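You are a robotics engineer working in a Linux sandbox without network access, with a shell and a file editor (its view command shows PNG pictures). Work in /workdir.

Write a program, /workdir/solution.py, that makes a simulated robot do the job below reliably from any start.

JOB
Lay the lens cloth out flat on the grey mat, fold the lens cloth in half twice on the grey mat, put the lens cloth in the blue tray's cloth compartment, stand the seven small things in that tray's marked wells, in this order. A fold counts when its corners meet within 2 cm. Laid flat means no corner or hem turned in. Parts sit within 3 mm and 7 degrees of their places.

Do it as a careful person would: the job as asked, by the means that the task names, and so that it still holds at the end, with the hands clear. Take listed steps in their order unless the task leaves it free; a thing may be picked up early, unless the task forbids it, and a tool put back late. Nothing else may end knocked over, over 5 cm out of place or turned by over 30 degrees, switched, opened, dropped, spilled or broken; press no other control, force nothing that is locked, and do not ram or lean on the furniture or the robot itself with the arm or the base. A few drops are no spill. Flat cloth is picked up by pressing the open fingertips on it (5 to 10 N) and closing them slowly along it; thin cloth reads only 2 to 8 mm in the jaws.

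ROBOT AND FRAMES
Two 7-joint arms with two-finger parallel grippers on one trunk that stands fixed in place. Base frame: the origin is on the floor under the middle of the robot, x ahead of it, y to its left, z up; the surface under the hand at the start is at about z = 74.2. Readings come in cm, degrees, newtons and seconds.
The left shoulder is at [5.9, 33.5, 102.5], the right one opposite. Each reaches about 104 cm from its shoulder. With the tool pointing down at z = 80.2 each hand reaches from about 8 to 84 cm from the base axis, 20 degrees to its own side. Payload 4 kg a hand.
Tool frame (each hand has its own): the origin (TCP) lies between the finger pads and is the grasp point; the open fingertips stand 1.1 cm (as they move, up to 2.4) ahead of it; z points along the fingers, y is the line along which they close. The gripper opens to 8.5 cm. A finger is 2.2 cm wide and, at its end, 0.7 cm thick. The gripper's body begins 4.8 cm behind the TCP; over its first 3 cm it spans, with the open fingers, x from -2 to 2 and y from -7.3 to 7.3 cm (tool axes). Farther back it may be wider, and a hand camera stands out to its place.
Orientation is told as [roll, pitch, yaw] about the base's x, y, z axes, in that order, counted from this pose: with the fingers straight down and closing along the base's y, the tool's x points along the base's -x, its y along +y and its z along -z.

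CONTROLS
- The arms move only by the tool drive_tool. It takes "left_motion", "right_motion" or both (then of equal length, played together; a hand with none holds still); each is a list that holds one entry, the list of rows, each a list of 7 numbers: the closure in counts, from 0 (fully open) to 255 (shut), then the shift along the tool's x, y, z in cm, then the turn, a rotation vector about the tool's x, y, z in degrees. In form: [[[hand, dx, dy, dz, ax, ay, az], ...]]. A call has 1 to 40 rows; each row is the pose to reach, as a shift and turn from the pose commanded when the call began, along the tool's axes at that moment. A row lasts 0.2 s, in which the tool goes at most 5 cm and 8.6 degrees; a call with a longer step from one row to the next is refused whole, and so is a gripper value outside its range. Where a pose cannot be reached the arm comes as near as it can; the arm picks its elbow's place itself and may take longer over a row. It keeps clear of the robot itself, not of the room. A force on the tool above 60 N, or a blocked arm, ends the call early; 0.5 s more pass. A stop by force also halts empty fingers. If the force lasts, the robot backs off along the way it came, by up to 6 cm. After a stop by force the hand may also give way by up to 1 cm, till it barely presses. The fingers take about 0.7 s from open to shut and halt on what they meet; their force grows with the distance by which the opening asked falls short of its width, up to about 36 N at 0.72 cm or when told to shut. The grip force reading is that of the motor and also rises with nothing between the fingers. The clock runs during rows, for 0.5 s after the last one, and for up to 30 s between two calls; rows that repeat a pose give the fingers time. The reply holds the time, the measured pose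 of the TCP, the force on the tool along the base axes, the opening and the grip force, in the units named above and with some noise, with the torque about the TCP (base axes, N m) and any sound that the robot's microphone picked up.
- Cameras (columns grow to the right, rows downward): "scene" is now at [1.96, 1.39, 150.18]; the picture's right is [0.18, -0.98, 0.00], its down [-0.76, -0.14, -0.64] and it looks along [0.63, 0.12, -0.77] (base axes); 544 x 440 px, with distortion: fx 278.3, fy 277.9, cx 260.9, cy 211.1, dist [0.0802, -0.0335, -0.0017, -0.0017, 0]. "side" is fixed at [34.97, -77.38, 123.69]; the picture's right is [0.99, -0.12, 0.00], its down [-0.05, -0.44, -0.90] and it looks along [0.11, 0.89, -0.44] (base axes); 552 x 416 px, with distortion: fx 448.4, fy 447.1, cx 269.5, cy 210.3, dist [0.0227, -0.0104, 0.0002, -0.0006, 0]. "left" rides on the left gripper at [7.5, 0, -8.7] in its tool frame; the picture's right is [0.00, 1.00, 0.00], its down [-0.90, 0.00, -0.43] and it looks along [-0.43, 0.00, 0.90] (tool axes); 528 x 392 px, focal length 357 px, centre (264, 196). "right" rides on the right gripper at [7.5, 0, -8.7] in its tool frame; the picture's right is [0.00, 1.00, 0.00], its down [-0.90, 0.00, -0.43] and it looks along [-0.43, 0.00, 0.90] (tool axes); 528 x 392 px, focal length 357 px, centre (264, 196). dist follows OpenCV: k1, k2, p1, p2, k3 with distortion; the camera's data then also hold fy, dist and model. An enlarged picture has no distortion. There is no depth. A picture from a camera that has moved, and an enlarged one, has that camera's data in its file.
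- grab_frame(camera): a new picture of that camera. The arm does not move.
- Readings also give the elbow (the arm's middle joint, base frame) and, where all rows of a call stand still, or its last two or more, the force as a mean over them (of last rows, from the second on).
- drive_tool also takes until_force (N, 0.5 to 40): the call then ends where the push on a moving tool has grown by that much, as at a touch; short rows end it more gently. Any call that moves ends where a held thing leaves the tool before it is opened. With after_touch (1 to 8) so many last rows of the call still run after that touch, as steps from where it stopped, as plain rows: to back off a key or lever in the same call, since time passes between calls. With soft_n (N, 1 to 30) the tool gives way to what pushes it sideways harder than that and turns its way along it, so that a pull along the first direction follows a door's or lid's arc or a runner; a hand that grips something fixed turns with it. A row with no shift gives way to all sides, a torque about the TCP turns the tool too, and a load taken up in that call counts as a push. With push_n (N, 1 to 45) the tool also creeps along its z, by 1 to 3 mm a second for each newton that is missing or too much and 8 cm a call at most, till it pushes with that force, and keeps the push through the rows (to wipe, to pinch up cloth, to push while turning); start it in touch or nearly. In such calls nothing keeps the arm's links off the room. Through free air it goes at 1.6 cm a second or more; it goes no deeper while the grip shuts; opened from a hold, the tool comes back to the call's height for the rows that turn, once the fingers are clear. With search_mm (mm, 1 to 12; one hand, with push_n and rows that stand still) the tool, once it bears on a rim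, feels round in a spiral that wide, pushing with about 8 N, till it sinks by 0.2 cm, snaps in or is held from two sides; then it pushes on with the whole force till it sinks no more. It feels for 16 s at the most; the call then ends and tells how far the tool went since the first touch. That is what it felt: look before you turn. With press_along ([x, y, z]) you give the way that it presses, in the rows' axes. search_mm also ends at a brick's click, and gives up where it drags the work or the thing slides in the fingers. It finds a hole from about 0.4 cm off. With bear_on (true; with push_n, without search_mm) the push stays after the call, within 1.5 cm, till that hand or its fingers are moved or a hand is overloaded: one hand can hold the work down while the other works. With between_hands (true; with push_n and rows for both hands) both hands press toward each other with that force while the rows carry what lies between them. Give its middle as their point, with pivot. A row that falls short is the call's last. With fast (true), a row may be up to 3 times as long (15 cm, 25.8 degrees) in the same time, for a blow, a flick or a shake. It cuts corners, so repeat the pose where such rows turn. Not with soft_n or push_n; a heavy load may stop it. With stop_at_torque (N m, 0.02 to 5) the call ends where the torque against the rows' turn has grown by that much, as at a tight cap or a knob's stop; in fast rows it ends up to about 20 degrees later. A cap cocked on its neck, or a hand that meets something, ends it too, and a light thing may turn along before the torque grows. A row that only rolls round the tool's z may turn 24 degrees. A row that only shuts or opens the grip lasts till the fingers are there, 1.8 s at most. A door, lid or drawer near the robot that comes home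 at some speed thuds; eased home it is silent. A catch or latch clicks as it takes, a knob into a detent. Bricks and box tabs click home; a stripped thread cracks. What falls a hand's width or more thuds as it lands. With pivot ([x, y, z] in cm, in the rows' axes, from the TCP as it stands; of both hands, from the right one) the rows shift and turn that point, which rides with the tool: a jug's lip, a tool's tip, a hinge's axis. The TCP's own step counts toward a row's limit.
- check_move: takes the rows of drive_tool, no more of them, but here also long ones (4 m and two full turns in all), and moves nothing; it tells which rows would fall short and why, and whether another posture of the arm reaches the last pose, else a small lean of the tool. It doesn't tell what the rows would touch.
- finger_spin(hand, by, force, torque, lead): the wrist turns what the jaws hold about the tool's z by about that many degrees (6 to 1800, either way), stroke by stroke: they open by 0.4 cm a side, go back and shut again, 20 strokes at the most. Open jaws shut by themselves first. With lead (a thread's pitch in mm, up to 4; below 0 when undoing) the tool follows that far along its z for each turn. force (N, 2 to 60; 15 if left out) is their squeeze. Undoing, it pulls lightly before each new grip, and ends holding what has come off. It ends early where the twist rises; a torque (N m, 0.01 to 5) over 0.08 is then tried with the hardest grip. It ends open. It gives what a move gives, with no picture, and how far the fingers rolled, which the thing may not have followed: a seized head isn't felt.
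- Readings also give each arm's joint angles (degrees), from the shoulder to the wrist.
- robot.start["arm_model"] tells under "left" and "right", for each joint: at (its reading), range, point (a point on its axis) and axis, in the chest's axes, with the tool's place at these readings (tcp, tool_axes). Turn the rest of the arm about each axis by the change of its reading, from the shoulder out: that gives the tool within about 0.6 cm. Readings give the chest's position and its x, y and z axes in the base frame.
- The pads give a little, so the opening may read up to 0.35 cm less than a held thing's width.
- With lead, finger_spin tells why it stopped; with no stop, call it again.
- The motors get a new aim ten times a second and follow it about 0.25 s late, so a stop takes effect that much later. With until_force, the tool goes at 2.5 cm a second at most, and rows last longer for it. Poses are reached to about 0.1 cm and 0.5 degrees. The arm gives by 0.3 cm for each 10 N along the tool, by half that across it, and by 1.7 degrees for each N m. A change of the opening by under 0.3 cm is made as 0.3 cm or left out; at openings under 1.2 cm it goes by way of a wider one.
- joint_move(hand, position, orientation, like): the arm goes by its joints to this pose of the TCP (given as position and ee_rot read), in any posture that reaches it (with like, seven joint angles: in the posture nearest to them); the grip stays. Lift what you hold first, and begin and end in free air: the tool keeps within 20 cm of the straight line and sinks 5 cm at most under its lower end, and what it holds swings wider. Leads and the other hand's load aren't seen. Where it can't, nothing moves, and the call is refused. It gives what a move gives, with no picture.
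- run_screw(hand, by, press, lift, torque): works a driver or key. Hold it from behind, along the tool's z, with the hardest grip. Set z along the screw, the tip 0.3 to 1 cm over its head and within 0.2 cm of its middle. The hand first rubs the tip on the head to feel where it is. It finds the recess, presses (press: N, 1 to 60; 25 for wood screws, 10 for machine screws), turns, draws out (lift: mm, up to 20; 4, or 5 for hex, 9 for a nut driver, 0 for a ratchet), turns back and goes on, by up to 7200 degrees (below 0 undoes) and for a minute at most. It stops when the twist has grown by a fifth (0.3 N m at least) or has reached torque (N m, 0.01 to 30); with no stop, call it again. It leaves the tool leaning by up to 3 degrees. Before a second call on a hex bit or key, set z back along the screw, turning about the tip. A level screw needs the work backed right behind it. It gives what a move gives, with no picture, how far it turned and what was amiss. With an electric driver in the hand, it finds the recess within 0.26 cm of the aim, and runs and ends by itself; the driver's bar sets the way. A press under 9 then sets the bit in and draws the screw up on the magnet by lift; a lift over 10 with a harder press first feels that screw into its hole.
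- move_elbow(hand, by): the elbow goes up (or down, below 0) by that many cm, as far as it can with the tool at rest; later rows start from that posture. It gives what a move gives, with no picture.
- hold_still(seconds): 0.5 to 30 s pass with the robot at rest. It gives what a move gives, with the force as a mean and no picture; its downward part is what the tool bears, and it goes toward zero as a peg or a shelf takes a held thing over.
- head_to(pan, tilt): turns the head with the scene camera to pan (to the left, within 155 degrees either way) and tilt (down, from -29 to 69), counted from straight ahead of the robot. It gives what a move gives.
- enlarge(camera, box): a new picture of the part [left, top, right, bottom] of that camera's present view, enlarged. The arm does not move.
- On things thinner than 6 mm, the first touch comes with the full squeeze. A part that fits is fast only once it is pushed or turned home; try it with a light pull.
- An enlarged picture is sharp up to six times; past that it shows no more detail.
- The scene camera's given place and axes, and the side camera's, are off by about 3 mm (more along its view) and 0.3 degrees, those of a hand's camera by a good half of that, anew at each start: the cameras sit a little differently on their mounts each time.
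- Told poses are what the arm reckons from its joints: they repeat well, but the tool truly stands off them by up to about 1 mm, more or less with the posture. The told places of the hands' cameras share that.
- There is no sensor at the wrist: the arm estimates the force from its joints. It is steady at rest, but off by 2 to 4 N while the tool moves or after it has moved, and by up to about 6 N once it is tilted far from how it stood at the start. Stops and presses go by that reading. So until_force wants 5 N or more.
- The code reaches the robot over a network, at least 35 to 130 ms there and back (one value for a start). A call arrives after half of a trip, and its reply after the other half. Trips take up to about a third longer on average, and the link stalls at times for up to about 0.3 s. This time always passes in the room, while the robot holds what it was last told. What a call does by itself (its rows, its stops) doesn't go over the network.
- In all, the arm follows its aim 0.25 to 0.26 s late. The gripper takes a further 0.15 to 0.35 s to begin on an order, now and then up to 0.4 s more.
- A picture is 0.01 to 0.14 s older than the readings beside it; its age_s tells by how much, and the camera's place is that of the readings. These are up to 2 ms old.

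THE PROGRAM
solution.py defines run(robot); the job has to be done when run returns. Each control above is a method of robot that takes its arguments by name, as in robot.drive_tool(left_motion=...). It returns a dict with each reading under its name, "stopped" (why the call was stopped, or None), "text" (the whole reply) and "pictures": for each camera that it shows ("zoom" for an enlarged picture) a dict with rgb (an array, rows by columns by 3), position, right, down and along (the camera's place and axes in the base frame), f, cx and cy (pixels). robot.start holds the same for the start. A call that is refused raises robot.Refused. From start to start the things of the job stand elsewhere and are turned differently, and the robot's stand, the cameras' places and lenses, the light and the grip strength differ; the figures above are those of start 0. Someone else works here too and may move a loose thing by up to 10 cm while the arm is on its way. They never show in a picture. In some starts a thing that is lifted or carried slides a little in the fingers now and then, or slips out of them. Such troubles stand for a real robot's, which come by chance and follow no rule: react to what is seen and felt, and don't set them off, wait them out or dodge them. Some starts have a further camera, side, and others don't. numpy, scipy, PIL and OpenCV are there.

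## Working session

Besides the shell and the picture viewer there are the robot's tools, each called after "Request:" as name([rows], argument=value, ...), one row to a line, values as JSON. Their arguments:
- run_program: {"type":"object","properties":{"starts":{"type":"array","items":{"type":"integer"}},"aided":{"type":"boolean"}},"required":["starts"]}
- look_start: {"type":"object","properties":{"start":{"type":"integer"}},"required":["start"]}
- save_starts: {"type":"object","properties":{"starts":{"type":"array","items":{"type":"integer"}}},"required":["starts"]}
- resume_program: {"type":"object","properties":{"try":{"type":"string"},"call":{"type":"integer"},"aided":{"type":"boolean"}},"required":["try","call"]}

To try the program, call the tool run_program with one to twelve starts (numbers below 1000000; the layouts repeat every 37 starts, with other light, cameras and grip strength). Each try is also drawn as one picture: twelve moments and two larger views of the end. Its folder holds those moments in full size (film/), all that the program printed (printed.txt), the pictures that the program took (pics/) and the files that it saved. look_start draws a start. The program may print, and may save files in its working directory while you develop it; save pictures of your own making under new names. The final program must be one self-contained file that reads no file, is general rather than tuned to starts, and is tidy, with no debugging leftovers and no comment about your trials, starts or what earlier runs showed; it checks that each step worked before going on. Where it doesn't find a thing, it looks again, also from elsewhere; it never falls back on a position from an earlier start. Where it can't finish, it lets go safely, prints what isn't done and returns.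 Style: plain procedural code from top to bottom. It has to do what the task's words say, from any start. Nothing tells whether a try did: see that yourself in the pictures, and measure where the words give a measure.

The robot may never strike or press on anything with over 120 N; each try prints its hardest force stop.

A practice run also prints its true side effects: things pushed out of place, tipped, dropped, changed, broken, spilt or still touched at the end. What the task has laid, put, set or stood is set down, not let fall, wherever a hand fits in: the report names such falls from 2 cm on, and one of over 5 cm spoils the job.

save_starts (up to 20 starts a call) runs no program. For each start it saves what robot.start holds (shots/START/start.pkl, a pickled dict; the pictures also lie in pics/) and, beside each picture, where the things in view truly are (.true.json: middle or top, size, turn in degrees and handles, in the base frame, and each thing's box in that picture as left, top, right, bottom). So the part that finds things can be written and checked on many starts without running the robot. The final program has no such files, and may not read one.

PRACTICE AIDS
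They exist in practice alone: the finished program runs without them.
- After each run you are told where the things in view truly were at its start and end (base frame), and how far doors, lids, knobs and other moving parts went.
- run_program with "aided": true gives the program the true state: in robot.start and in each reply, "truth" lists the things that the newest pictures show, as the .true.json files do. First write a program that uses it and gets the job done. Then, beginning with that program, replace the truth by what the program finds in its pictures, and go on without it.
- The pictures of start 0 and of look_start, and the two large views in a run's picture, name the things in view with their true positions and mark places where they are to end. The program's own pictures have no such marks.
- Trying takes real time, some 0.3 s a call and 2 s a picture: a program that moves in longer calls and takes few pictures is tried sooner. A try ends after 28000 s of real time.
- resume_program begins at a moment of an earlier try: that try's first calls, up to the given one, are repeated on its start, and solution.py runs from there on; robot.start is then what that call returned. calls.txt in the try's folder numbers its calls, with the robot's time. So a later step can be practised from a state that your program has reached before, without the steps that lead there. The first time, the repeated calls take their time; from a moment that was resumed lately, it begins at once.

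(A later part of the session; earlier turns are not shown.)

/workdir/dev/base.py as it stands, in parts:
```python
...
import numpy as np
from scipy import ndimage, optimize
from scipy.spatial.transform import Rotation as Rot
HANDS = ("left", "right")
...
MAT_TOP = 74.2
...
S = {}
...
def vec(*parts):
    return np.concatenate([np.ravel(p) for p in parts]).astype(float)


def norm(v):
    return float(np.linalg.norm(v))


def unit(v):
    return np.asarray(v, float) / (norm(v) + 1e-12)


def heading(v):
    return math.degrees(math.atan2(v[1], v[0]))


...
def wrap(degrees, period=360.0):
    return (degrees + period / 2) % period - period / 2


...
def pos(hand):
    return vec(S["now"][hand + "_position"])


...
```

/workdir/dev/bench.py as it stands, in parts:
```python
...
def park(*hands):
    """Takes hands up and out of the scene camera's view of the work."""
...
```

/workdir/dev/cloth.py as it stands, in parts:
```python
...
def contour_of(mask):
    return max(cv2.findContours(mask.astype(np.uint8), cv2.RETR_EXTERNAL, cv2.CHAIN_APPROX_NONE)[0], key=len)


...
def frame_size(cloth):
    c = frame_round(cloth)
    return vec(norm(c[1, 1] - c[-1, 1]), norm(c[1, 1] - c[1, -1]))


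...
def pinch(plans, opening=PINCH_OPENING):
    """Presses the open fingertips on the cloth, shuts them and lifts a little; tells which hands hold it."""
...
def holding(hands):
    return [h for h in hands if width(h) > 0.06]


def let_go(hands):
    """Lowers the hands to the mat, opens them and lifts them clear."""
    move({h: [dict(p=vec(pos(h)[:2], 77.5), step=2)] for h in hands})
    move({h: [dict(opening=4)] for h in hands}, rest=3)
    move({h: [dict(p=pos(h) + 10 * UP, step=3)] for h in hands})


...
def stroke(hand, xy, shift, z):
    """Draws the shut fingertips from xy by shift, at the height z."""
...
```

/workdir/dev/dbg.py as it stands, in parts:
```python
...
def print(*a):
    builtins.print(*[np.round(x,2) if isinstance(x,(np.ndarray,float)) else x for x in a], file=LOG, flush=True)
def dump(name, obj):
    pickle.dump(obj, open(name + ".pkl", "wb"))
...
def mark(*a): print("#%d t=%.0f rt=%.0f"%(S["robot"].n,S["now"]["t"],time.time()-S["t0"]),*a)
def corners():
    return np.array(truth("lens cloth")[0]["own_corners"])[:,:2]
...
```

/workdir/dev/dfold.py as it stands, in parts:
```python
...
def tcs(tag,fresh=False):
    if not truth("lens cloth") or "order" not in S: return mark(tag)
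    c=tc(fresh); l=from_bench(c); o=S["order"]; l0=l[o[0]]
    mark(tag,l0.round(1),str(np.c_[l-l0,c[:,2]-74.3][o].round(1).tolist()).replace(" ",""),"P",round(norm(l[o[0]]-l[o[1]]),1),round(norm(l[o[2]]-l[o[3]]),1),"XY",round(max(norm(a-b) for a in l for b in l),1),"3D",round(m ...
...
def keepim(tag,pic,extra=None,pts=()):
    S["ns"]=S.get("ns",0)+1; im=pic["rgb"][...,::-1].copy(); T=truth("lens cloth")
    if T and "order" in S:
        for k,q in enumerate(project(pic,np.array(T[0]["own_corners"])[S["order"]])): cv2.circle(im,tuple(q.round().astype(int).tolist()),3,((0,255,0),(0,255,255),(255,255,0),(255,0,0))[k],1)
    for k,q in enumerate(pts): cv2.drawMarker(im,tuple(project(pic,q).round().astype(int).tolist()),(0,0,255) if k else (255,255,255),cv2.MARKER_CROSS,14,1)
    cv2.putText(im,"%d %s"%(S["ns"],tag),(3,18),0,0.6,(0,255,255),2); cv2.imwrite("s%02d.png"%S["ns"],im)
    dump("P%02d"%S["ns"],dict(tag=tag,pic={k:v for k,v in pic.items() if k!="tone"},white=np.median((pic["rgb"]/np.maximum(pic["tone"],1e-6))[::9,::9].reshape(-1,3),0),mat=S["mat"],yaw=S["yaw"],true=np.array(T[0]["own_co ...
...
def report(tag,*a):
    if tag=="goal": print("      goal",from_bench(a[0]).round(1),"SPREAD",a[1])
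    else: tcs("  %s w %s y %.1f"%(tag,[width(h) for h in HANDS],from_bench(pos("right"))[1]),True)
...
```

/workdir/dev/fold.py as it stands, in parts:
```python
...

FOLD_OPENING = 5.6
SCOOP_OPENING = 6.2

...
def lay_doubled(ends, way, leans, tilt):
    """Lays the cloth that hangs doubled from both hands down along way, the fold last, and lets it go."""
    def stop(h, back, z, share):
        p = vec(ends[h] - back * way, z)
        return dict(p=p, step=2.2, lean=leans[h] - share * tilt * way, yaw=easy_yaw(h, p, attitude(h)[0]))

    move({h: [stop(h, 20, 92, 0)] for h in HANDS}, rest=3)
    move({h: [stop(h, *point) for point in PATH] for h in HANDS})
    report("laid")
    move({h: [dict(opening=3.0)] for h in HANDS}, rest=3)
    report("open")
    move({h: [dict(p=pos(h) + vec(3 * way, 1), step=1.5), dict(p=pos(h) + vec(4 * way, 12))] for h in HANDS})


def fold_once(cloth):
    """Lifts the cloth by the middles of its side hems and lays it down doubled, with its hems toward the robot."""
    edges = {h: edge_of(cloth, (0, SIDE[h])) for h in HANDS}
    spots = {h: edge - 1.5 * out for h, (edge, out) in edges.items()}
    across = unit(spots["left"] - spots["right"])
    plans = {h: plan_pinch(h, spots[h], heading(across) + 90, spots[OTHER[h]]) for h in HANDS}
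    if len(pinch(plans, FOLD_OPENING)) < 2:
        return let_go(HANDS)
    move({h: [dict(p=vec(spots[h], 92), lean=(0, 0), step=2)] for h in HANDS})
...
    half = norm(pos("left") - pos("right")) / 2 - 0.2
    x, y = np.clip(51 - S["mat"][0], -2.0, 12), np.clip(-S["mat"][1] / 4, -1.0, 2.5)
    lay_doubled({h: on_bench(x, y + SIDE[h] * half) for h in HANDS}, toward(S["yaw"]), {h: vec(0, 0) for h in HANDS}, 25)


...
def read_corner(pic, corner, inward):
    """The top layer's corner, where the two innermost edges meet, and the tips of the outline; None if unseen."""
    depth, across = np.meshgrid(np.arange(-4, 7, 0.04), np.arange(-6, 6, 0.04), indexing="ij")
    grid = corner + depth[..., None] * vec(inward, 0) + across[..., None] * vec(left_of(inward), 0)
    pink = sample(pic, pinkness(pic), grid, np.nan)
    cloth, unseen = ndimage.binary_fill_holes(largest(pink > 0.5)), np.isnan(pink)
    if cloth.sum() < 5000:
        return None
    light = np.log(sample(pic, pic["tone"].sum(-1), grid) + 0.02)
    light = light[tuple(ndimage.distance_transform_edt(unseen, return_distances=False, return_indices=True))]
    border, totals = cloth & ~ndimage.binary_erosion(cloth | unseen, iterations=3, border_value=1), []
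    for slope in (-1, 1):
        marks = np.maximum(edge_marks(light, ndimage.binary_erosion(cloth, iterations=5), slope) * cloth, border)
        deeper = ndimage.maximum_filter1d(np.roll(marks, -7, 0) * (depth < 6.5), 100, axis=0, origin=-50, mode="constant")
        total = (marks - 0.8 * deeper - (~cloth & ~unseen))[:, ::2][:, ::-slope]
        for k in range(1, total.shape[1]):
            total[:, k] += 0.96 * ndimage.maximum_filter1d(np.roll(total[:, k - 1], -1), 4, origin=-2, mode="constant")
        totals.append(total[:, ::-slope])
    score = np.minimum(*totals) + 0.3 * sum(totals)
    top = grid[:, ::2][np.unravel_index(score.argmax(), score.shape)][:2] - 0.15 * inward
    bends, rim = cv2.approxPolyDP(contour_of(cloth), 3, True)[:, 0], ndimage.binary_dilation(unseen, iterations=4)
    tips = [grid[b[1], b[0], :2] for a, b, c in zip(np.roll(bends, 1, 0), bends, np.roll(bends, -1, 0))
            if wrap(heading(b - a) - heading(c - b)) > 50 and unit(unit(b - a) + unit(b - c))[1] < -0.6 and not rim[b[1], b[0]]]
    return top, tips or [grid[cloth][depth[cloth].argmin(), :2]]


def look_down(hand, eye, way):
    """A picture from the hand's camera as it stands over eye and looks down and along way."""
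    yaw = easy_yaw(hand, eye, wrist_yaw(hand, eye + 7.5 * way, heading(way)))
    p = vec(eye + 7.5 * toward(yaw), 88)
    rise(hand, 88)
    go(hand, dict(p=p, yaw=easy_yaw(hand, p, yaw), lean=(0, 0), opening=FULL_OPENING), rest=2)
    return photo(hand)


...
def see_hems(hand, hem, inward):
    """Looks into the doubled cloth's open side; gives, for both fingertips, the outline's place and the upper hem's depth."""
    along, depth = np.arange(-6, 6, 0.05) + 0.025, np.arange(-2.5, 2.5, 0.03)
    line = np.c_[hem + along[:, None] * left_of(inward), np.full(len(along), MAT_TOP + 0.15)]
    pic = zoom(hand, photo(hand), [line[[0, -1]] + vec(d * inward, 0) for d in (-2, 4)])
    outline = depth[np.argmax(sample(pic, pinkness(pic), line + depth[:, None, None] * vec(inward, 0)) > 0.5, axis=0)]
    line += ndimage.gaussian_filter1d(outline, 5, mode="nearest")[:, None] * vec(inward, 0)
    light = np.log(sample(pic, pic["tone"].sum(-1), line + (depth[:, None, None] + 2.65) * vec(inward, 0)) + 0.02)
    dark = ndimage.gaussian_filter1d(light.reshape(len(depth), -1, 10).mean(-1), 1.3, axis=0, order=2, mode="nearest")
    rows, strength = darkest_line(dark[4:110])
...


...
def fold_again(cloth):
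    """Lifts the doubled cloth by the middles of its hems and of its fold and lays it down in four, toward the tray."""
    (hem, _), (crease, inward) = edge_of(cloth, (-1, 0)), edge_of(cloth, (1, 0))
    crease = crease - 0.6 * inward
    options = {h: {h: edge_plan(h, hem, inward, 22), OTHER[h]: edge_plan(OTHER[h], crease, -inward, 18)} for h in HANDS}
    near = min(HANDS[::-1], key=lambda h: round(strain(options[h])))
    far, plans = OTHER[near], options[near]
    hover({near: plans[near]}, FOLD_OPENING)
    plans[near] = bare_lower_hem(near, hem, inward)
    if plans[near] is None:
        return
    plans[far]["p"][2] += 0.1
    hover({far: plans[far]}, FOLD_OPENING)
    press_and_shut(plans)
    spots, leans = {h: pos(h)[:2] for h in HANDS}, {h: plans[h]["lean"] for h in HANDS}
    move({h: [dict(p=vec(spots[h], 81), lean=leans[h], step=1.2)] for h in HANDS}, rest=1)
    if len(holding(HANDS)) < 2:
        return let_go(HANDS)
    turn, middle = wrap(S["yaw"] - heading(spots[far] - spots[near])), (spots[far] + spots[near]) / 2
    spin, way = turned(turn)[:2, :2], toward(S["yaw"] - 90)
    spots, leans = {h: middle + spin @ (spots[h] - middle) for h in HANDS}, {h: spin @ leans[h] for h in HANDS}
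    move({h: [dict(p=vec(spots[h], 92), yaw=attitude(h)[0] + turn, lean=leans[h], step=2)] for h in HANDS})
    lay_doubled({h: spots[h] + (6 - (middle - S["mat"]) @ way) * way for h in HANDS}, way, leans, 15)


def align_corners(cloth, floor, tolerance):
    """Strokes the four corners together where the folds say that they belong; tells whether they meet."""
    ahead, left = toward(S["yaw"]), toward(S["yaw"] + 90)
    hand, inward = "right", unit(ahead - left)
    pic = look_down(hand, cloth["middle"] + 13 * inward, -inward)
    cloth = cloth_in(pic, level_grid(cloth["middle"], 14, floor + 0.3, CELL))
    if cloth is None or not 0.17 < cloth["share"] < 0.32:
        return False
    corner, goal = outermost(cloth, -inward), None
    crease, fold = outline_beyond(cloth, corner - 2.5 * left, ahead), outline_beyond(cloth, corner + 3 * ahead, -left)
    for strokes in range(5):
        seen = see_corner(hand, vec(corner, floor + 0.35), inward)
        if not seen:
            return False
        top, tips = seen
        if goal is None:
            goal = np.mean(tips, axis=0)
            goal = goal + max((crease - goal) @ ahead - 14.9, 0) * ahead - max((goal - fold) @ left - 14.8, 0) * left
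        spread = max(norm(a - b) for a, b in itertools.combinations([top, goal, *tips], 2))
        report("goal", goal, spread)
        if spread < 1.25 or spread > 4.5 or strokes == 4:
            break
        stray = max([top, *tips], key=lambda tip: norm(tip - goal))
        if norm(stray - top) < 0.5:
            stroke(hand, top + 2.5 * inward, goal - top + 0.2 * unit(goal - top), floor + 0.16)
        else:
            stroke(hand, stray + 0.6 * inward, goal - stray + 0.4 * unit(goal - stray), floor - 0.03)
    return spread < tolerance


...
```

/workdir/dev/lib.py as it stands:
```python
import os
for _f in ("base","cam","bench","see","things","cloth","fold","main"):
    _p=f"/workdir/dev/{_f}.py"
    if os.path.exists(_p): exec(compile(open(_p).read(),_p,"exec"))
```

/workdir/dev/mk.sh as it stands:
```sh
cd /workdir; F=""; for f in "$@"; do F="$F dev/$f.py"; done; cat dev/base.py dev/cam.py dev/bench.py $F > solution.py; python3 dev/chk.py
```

View /tmp/a.png

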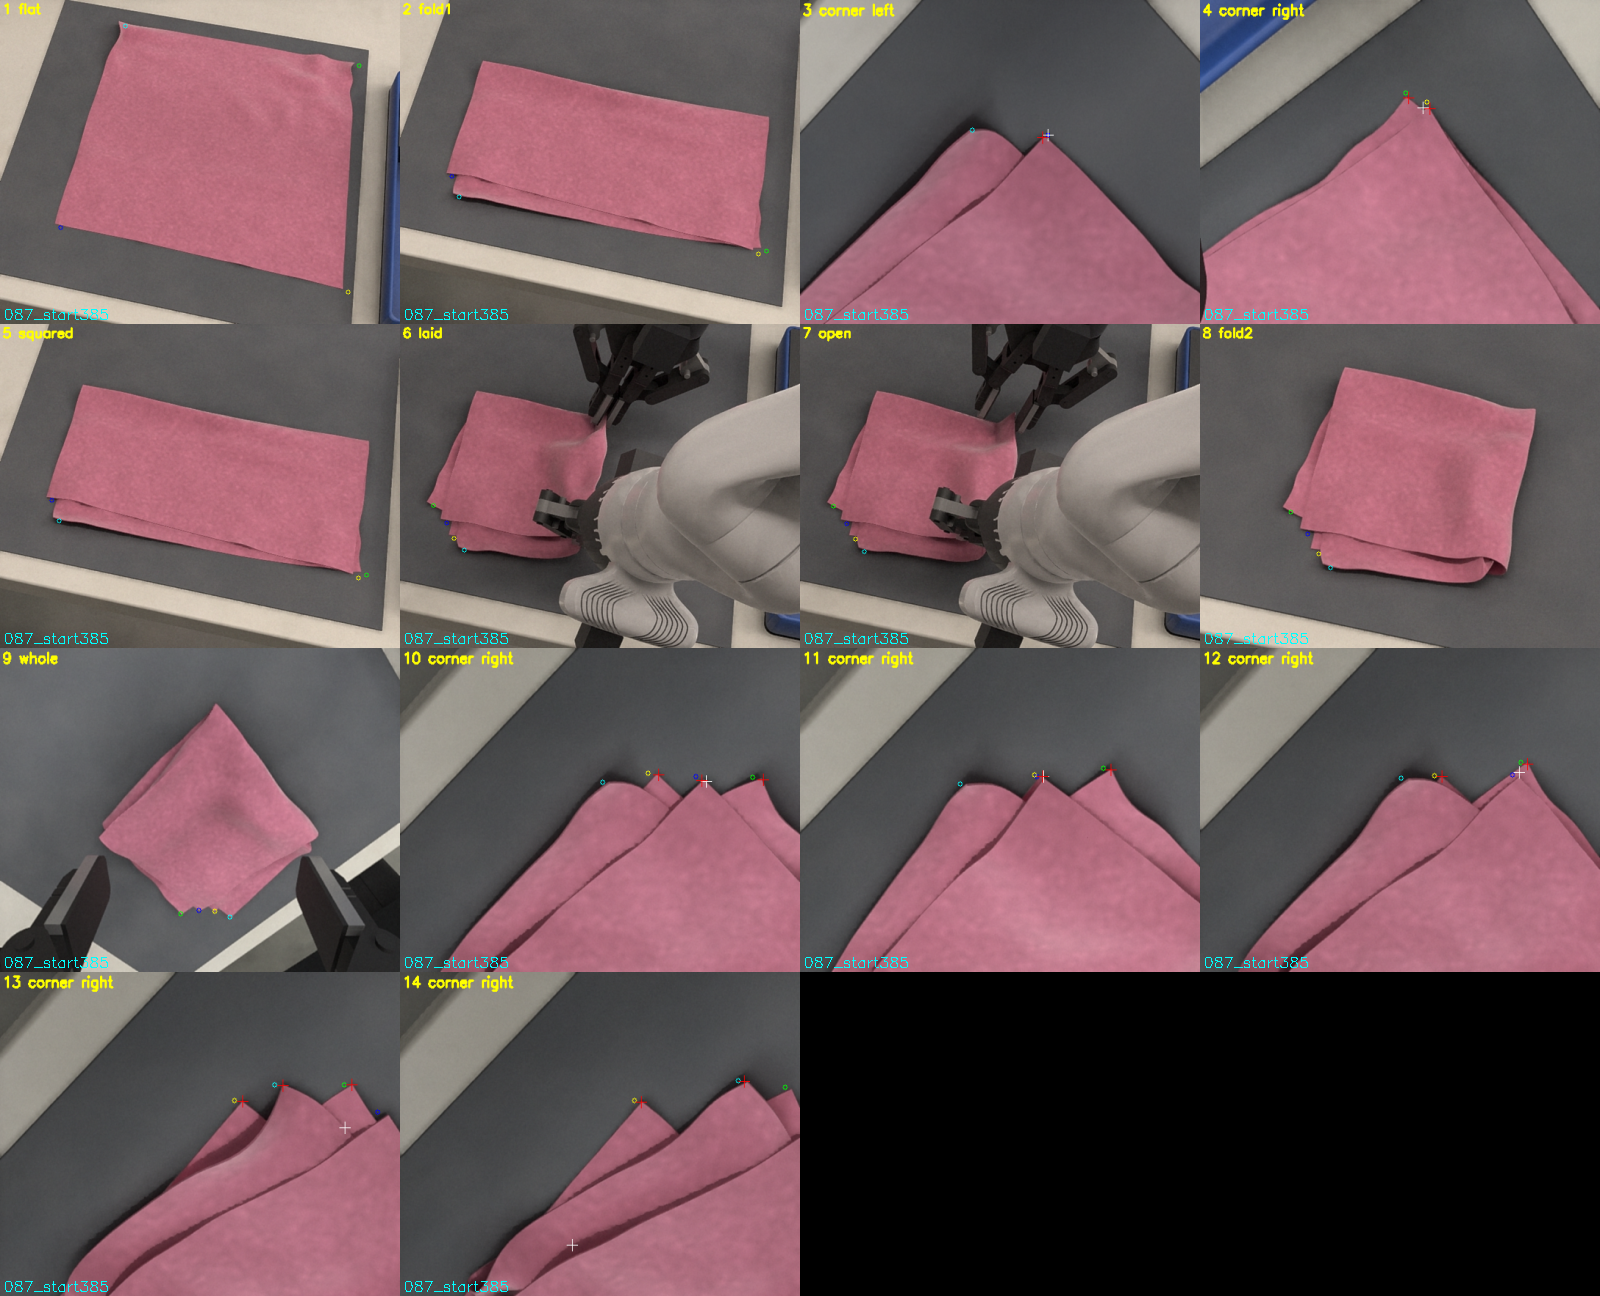

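```bash
cd /workdir; python3 - <<'EOF'
import re
s=open('dev/fold.py').read()
old=s[s.index('    bends, rim = cv2.approxPolyDP'):s.index('def look_down')]
new='''    rim, tips = ndimage.binary_dilation(unseen, iterations=4), []
    for coarseness in (3, 9):
        bends = cv2.approxPolyDP(contour_of(cloth), coarseness, True)[:, 0]
        for a, b, c in zip(np.roll(bends, 1, 0), bends, np.roll(bends, -1, 0)):
            if wrap(heading(b - a) - heading(c - b)) > 50 and unit(unit(b - a) + unit(b - c))[1] < -0.6 and not rim[b[1], b[0]]:
                tips += [grid[b[1], b[0], :2]] * all(norm(grid[b[1], b[0], :2] - tip) > 0.5 for tip in tips)
    for k in signal.find_peaks(-np.where(cloth, depth, 9).min(0), prominence=0.15)[0]:
        row = cloth[:, k].argmax()
        tips += [grid[row, k, :2]] * (not rim[row, k] and all(norm(grid[row, k, :2] - tip) > 0.8 for tip in tips))
    return top, tips or [grid[cloth][depth[cloth].argmin(), :2]]


'''
s=s.replace(old,new); open('dev/fold.py','w').write(s)
b=open('dev/base.py').read().replace("from scipy import ndimage, optimize","from scipy import ndimage, optimize, signal"); open('dev/base.py','w').write(b)
EOF
cat > dev/t_rc.py <<'EOF'
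exec(open('dev/lib.py').read())
import glob,pickle,re,sys
from multiprocessing import Pool
new=read_corner
exec(re.search(r'^def read_corner\(.*?(?=^def )',open('dev/fold_075.py').read(),re.S|re.M).group(0)); old=read_corner
def load(f):
    P=pickle.load(open(f,'rb')); S.update(mat=P['mat'],yaw=P['yaw']); pic=dict(P['pic']); pic['tone']=(pic['rgb']/P['white']).astype(np.float32); P['pic']=pic; return P
def one(f):
    P=load(f)
    if not P['tag'].startswith('corner') or P['true'] is None: return None
    c,i,_=P['extra']; T=P['true'][:,:2]; T=T[np.linalg.norm(T-c[:2],axis=1)<10]
    if len(T)<2: return None
    out=[]
    for fn in (old,new):
        r=fn(P['pic'],c,i); pts=[r[0]]+r[1] if r else []
        out.append(max([norm(a-b) for a in pts for b in pts],default=9))
    return f,len(T),max(norm(a-b) for a in T for b in T),*out
fs=sorted(sum([glob.glob('runs/%s*/P*.pkl'%a) for a in ('069','070','071','075','086','087')],[]))
R=[r for r in Pool(8).map(one,fs) if r]; pickle.dump(R,open('/tmp/rc.pkl','wb'))
for n in (2,4):
    A=np.array([r[2:] for r in R if r[1]==n]); print(n,len(A))
    for k,name in ((1,'old'),(2,'new')): print(name,'missed',((A[:,0]>1.9)&(A[:,k]<1.3)).sum(),'of',(A[:,0]>1.9).sum(),'false',((A[:,0]<1.3)&(A[:,k]>1.5)).sum(),'of',(A[:,0]<1.3).sum())
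for r in R:
    if abs(r[3]-r[4])>0.3 or (r[2]>1.9 and r[4]<1.3): print(r[0][5:],r[1],np.round(r[2:],1))
EOF
time python3 dev/t_rc.py; nproc
```

```text
2 106
old missed 2 of 9 false 2 of 90
new missed 1 of 9 false 3 of 90
4 94
old missed 13 of 63 false 1 of 9
new missed 11 of 63 false 1 of 9
069_start374/P04.pkl 2 [1.3 0.1 1.5]
069_start376/P16.pkl 4 [4.7 2.6 5. ]
069_start376/P18.pkl 4 [4.7 4.9 9.8]
069_start383/P12.pkl 4 [3.4 0.9 0.9]
069_start383/P13.pkl 4 [2.8 0.7 0.7]
069_start383/P14.pkl 4 [2.3 0.7 0.7]
071_start385/P11.pkl 4 [3.  0.2 0.2]
071_start385/P15.pkl 4 [2.4 1.  1. ]
071_start386/P04.pkl 2 [0.7 0.5 0.2]
071_start388/P12.pkl 2 [1.4 0.3 1.7]
071_start389/P10.pkl 4 [2.3 0.2 0.2]
071_start389/P19.pkl 4 [3.3 1.1 1.1]
071_start390/P03.pkl 2 [0.2 0.7 1.1]
071_start390/P07.pkl 2 [0.9 1.2 1.8]
071_start391/P11.pkl 4 [1.5 0.1 1.1]
071_start392/P16.pkl 4 [2.3 0.7 0.7]
071_start393/P25.pkl 4 [3.2 0.  0. ]
071_start393/P28.pkl 4 [2.6 0.4 0.4]
071_start394/P31.pkl 4 [1.5 0.8 1.4]
071_start395/P04.pkl 2 [2.5 0.2 0.2]
075_start423/P10.pkl 4 [2.2 0.8 2.2]
075_start423/P18.pkl 4 [2.5 1.1 1.1]
075_start433/P18.pkl 4 [2.7 0.5 2.7]
087_start385/P03.pkl 2 [2.8 0.2 2.3]
087_start385/P10.pkl 4 [5.3 3.7 5.6]
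087_start385/P11.pkl 4 [5.  2.4 5.1]
2
real	0m31.929s
user	0m58.922s
sys	0m2.783s
```

```bash
cd /workdir; python3 - <<'EOF'
import re
def fn(src,name):
    return re.search(r'^def %s\(.*?(?=^def |^# ---|\Z)'%name,src,re.S|re.M).group(0)
s=open('dev/fold.py').read()
s=s.replace("FOLD_OPENING = 5.6\nSCOOP_OPENING = 6.2","SINGLE_OPENING = 4.9\nDOUBLE_OPENING = 6.6\nSCOOP_OPENING = 6.8")
s=s.replace("pinch(plans, FOLD_OPENING)","pinch(plans, SINGLE_OPENING)").replace("FOLD_OPENING","DOUBLE_OPENING")
s=s.replace("    return line[[57, 182], :2], (depth[rows[[5, 18]] + 4] + 2.65) * (strength > 2.2)",
"    tips = np.searchsorted(along, vec(-1, 1) * (DOUBLE_OPENING / 2 + 0.3))\n    return line[tips, :2], (depth[rows[tips // 10] + 4] + 2.65) * (strength > 2.2)")
s=s.replace('''    half = norm(pos("left")''','''    if len(holding(HANDS)) < 2:
        return let_go(HANDS)
    half = norm(pos("left")''')
s=s.replace('''    for strokes in range(5):
        seen = see_corner''','''    for strokes in range(4):
        seen = see_corner''')
s=s.replace(s[s.index("        if spread < 1.25 or spread > 4.5"):s.index("    return spread < tolerance")],'''        if spread < 1.1 or not 0.7 < norm(goal - top) < 5 or strokes == 3:
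            break
        stroke(hand, top + 2.5 * inward, min(norm(goal - top) + 0.2, 3) * unit(goal - top), floor + 0.16)
''')
s=s.replace('''    report("laid")
''','').replace('''    report("open")
''','')
open('dev/fold.py','w').write(s)
EOF
cat > dev/b3.py <<'EOF'
import random
CAP=2900
_fs=fold_and_stow
def fold_and_stow(c,t):
    globals()["DOUBLE_OPENING"]=random.choice((4.9,6.6)); print("OPENING",DOUBLE_OPENING)
    _fs(c,t); return False
_ac=align_corners
def align_corners(c,f,t):
    T=corners()
    if f==MAT_TOP and max(frame_size(c))>17.2 and max(norm(a-b) for a in T for b in T)>3:
        tcs("FOLD2 %s"%frame_size(c).round(1)); keepim("fold2",c["pic"]); return False
    r=_ac(c,f,t); T=corners()
    return r and max(norm(a-b) for a in T for b in T)<2.3
_run=run
def run(robot):
    try: _run(robot)
    except Late: mark("late"); park()
    except Exception:
        import traceback; print(traceback.format_exc())
EOF
sh dev/mk.sh see things cloth fold main dbg dcloth dfold dthings b3; sed -n '/^def lay_doubled/,/^def edge_marks/p;/^def align_corners/,/^def scoop/p' dev/fold.py; cat dev/fake.py | head -40
```

```text
lines 1885
def lay_doubled(ends, way, leans, tilt):
    """Lays the cloth that hangs doubled from both hands down along way, the fold last, and lets it go."""
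    def stop(h, back, z, share):
        p = vec(ends[h] - back * way, z)
        return dict(p=p, step=2.2, lean=leans[h] - share * tilt * way, yaw=easy_yaw(h, p, attitude(h)[0]))

    move({h: [stop(h, 20, 92, 0)] for h in HANDS}, rest=3)
    move({h: [stop(h, *point) for point in PATH] for h in HANDS})
    move({h: [dict(opening=3.0)] for h in HANDS}, rest=3)
    move({h: [dict(p=pos(h) + vec(3 * way, 1), step=1.5), dict(p=pos(h) + vec(4 * way, 12))] for h in HANDS})


def fold_once(cloth):
    """Lifts the cloth by the middles of its side hems and lays it down doubled, with its hems toward the robot."""
    edges = {h: edge_of(cloth, (0, SIDE[h])) for h in HANDS}
    spots = {h: edge - 1.5 * out for h, (edge, out) in edges.items()}
    across = unit(spots["left"] - spots["right"])
    plans = {h: plan_pinch(h, spots[h], heading(across) + 90, spots[OTHER[h]]) for h in HANDS}
    if len(pinch(plans, SINGLE_OPENING)) < 2:
        return let_go(HANDS)
    move({h: [dict(p=vec(spots[h], 92), lean=(0, 0), step=2)] for h in HANDS})
    move({h: [dict(p=pos(h) + vec(STRETCH * SIDE[h] * across, 0), step=0.4)] for h in HANDS}, until_force=5)
    if len(holding(HANDS)) < 2:
        return let_go(HANDS)
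    half = norm(pos("left") - pos("right")) / 2 - 0.2
    x, y = np.clip(51 - S["mat"][0], -2.0, 12), np.clip(-S["mat"][1] / 4, -1.0, 2.5)
    lay_doubled({h: on_bench(x, y + SIDE[h] * half) for h in HANDS}, toward(S["yaw"]), {h: vec(0, 0) for h in HANDS}, 25)


def edge_marks(light, inside, slope):
def align_corners(cloth, floor, tolerance):
    """Strokes the four corners together where the folds say that they belong; tells whether they meet."""
    ahead, left = toward(S["yaw"]), toward(S["yaw"] + 90)
    hand, inward = "right", unit(ahead - left)
    pic = look_down(hand, cloth["middle"] + 13 * inward, -inward)
    cloth = cloth_in(pic, level_grid(cloth["middle"], 14, floor + 0.3, CELL))
    if cloth is None or not 0.17 < cloth["share"] < 0.32:
        return False
    corner, goal = outermost(cloth, -inward), None
    crease, fold = outline_beyond(cloth, corner - 2.5 * left, ahead), outline_beyond(cloth, corner + 3 * ahead, -left)
    for strokes in range(4):
        seen = see_corner(hand, vec(corner, floor + 0.35), inward)
        if not seen:
            return False
        top, tips = seen
        if goal is None:
            goal = np.mean(tips, axis=0)
            goal = goal + max((crease - goal) @ ahead - 14.9, 0) * ahead - max((goal - fold) @ left - 14.8, 0) * left
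        spread = max(norm(a - b) for a, b in itertools.combinations([top, goal, *tips], 2))
        report("goal", goal, spread)
        if spread < 1.1 or not 0.7 < norm(goal - top) < 5 or strokes == 3:
            break
        stroke(hand, top + 2.5 * inward, min(norm(goal - top) + 0.2, 3) * unit(goal - top), floor + 0.16)
    return spread < tolerance


def scoop(hand, edge, inward):
exec(open('/workdir/dev/lib.py').read())
import pickle,glob
class Fake:
    Refused=RuntimeError
    def __init__(s):
        s.start=pickle.load(open(glob.glob('/workdir/shots/*/start.pkl')[0],'rb')); s.n=dict(s.start); s.rows=0
    def drive_tool(s,left_motion=None,right_motion=None,**k):
        n=dict(s.n)
        for h,m in (('left',left_motion),('right',right_motion)):
            if m:
                r=np.array(m[0][-1]); R=axes(h); p=pos(h)+R@r[1:4]; R=R@Rot.from_rotvec(r[4:],degrees=True).as_matrix(); rows=len(m[0])
                y0=attitude(h)[0]; n[h+'_position']=p.tolist(); e=Rot.from_matrix(R@tool_axes(0).T).as_euler('xyz',degrees=True); n[h+'_ee_rot']=e.tolist()
                y=y0+sum(wrap(b-a) for a,b in zip(*(lambda v:([0]+v,v))([-q[6] for q in m[0]]))); j=list(n[h+'_joint angles']); j[6]=(y-bearing(h,p)+180)*(1 if h=='right' else -1); n[h+'_joint angles']=j
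                n[h+'_grip_width']=max(8.53*(1-r[0]/255),0.2); n[h+'_elbow']=SHOULDER[h].tolist()
        s.rows+=rows; s.n=n; return n
    def joint_move(s,hand,position,orientation,like):
        s.n={**s.n,hand+'_position':position,hand+'_ee_rot':orientation,hand+'_joint angles':like}; return s.n
def load(f):
    pic,white,mat,yaw,t=pickle.load(open(f,'rb')); pic['tone']=(pic['rgb']/white).astype(np.float32); S.update(mat=mat,yaw=yaw)
    g=level_grid(mat,50,74.4,0.5); m=largest(sample(pic,pinkness(pic),g)>0.5); low,high=g[m].min(0)-3,g[m].max(0)+3
    return cloth_in(pic,level_grid((low+high)/2,max(high-low)/2+1,74.4,CELL))
def trace(*names):
    for name in names:
        def g(*a,_f=globals()[name],_n=name,**k):
            print('  ',_n,*[np.round(x,1) if isinstance(x,(np.ndarray,float)) else x for x in a if not isinstance(x,dict)]); return _f(*a,**k)
        globals()[name]=g
if __name__=='__main__':
    import sys
    begin(Fake()); S['hands']=list(HANDS); fl=sorted(glob.glob('/workdir/runs/%s/c*.pkl'%sys.argv[1]))[:int(sys.argv[2])]; fs=iter(fl); load(fl[0])
    def see_cloth():
        f=next(fs,None)
        if not f: return None
        c=load(f); S['tray']=vec(on_bench(-1.5,-32),0); park(); print(f[-7:],round(c['share'],2)); return c
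    trace('brush_out','drag_side','lay_with_one','lay_with_two','stroke'); lay_flat()
```

```bash
cd /workdir; wc -l solution.py dev/*.py | tail -100; cat dev/main.py; cat dev/b3.py
```

```text
    28 dev/e2.py
    13 dev/e20.py
    24 dev/e21.py
    26 dev/e22.py
    39 dev/e23.py
    21 dev/e24.py
    20 dev/e25.py
    22 dev/e26.py
    16 dev/e27.py
    22 dev/e28.py
    26 dev/e29.py
    49 dev/e3.py
    12 dev/e30.py
    12 dev/e31.py
    10 dev/e32.py
     6 dev/e33.py
     6 dev/e34.py
     4 dev/e35.py
     8 dev/e36.py
     5 dev/e37.py
     6 dev/e38.py
    10 dev/e39.py
    84 dev/e4.py
     8 dev/e40.py
     9 dev/e41.py
    10 dev/e42.py
     7 dev/e43.py
    19 dev/e44.py
    14 dev/e45.py
     7 dev/e46.py
     7 dev/e47.py
     9 dev/e48.py
    25 dev/e49.py
    25 dev/e5.py
    88 dev/e50.py
    82 dev/e51.py
    42 dev/e52.py
    47 dev/e53.py
    17 dev/e54.py
    17 dev/e55.py
    20 dev/e56.py
    18 dev/e57.py
     9 dev/e58.py
     7 dev/e59.py
    41 dev/e6.py
    39 dev/e7.py
    42 dev/e8.py
    32 dev/e9.py
    24 dev/ecommon.py
    12 dev/ehead.py
    34 dev/fake.py
    29 dev/fl.py
    22 dev/fl2.py
   295 dev/fold.py
   122 dev/fold_041.py
    87 dev/fold_060.py
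   163 dev/fold_067.py
   199 dev/fold_069.py
   284 dev/fold_071.py
   229 dev/fold_075.py
   137 dev/fold_old.py
    13 dev/fs.py
     4 dev/lib.py
    54 dev/main.py
     9 dev/ms.py
    13 dev/reach2.py
    11 dev/replay.py
    17 dev/rs.py
    15 dev/rt.py
    21 dev/s1.py
    11 dev/s2.py
     9 dev/s3.py
    40 dev/s4.py
    64 dev/s5.py
     8 dev/s6.py
   291 dev/see.py
    20 dev/sheet.py
     6 dev/sheet2.py
     6 dev/ss.py
    17 dev/t_act.py
    39 dev/t_apex.py
    23 dev/t_col.py
    16 dev/t_f1.py
    18 dev/t_f2.py
    24 dev/t_rc.py
    25 dev/t_see.py
    13 dev/t_see2.py
    20 dev/t_see3.py
    30 dev/t_skew.py
    13 dev/t_well.py
    26 dev/t_well2.py
   217 dev/things.py
     8 dev/tobs.py
     9 dev/truths.py
    11 dev/vs.py
     7 dev/vv.py
    27 dev/x0.py
    56 dev/x1.py
    32 dev/x2.py
  8371 total


# ---------------------------------------------------------------- the job

def is_in_compartment(cloth):
    return (abs(from_tray(cloth["outline"]) - COMPARTMENT) < 11).all()


def fold_and_stow(cloth, tolerance):
    """Folds the flat cloth twice and puts it in the tray; tells whether it lies there with its corners together."""
    fold_once(cloth)
    cloth = see_cloth()
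    cloth = see_cloth() if has_size(cloth, 15, 30) and square_up(cloth) else None
    if not has_size(cloth, 15, 30):
        return False
    fold_again(cloth)
    for _ in range(3):
        cloth = see_cloth()
        if not cloth or max(frame_size(cloth)) > 19 or abs(from_bench(cloth["outline"])).max() > MAT_HALF + 1:
            return False
        if not align_corners(cloth, MAT_TOP, tolerance) or not find_tray():
            return False
        carry_to_tray(cloth)
        cloth = see_cloth()
        if cloth and is_in_compartment(cloth):
            return align_corners(cloth, TRAY_FLOOR, tolerance + 0.2)
    return False


def do_job():
    """Gives what could not be done, or None."""
    if not find_bench():
        return "anything, as the grey mat was not found"
    if len(S["hands"]) < 2:
        return "anything, as only one hand reaches the mat"
    if not find_tray():
        return "anything, as the blue tray was not found"
    survey([kind for kind, thing in THINGS.items() for _ in thing["wells"]])
    for tolerance in (1.5, 1.5, 1.6, 1.6, 1.7, 1.8, 1.8):
        cloth = lay_flat()
        if cloth is None:
            return "laying the lens cloth flat, and all that follows"
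        if fold_and_stow(cloth, tolerance):
            missing = stow_things()
            return missing and "standing these in their wells: " + ", ".join(missing)
    return "folding the lens cloth into the tray, and all that follows"


def run(robot):
    begin(robot)
    undone = do_job()
    if "hands" in S:
        park()
    print("Not done: " + undone if undone else "Done.")
import random
CAP=2900
_fs=fold_and_stow
def fold_and_stow(c,t):
    globals()["DOUBLE_OPENING"]=random.choice((4.9,6.6)); print("OPENING",DOUBLE_OPENING)
    _fs(c,t); return False
_ac=align_corners
def align_corners(c,f,t):
    T=corners()
    if f==MAT_TOP and max(frame_size(c))>17.2 and max(norm(a-b) for a in T for b in T)>3:
        tcs("FOLD2 %s"%frame_size(c).round(1)); keepim("fold2",c["pic"]); return False
    r=_ac(c,f,t); T=corners()
    return r and max(norm(a-b) for a in T for b in T)<2.3
_run=run
def run(robot):
    try: _run(robot)
    except Late: mark("late"); park()
    except Exception:
        import traceback; print(traceback.format_exc())
```

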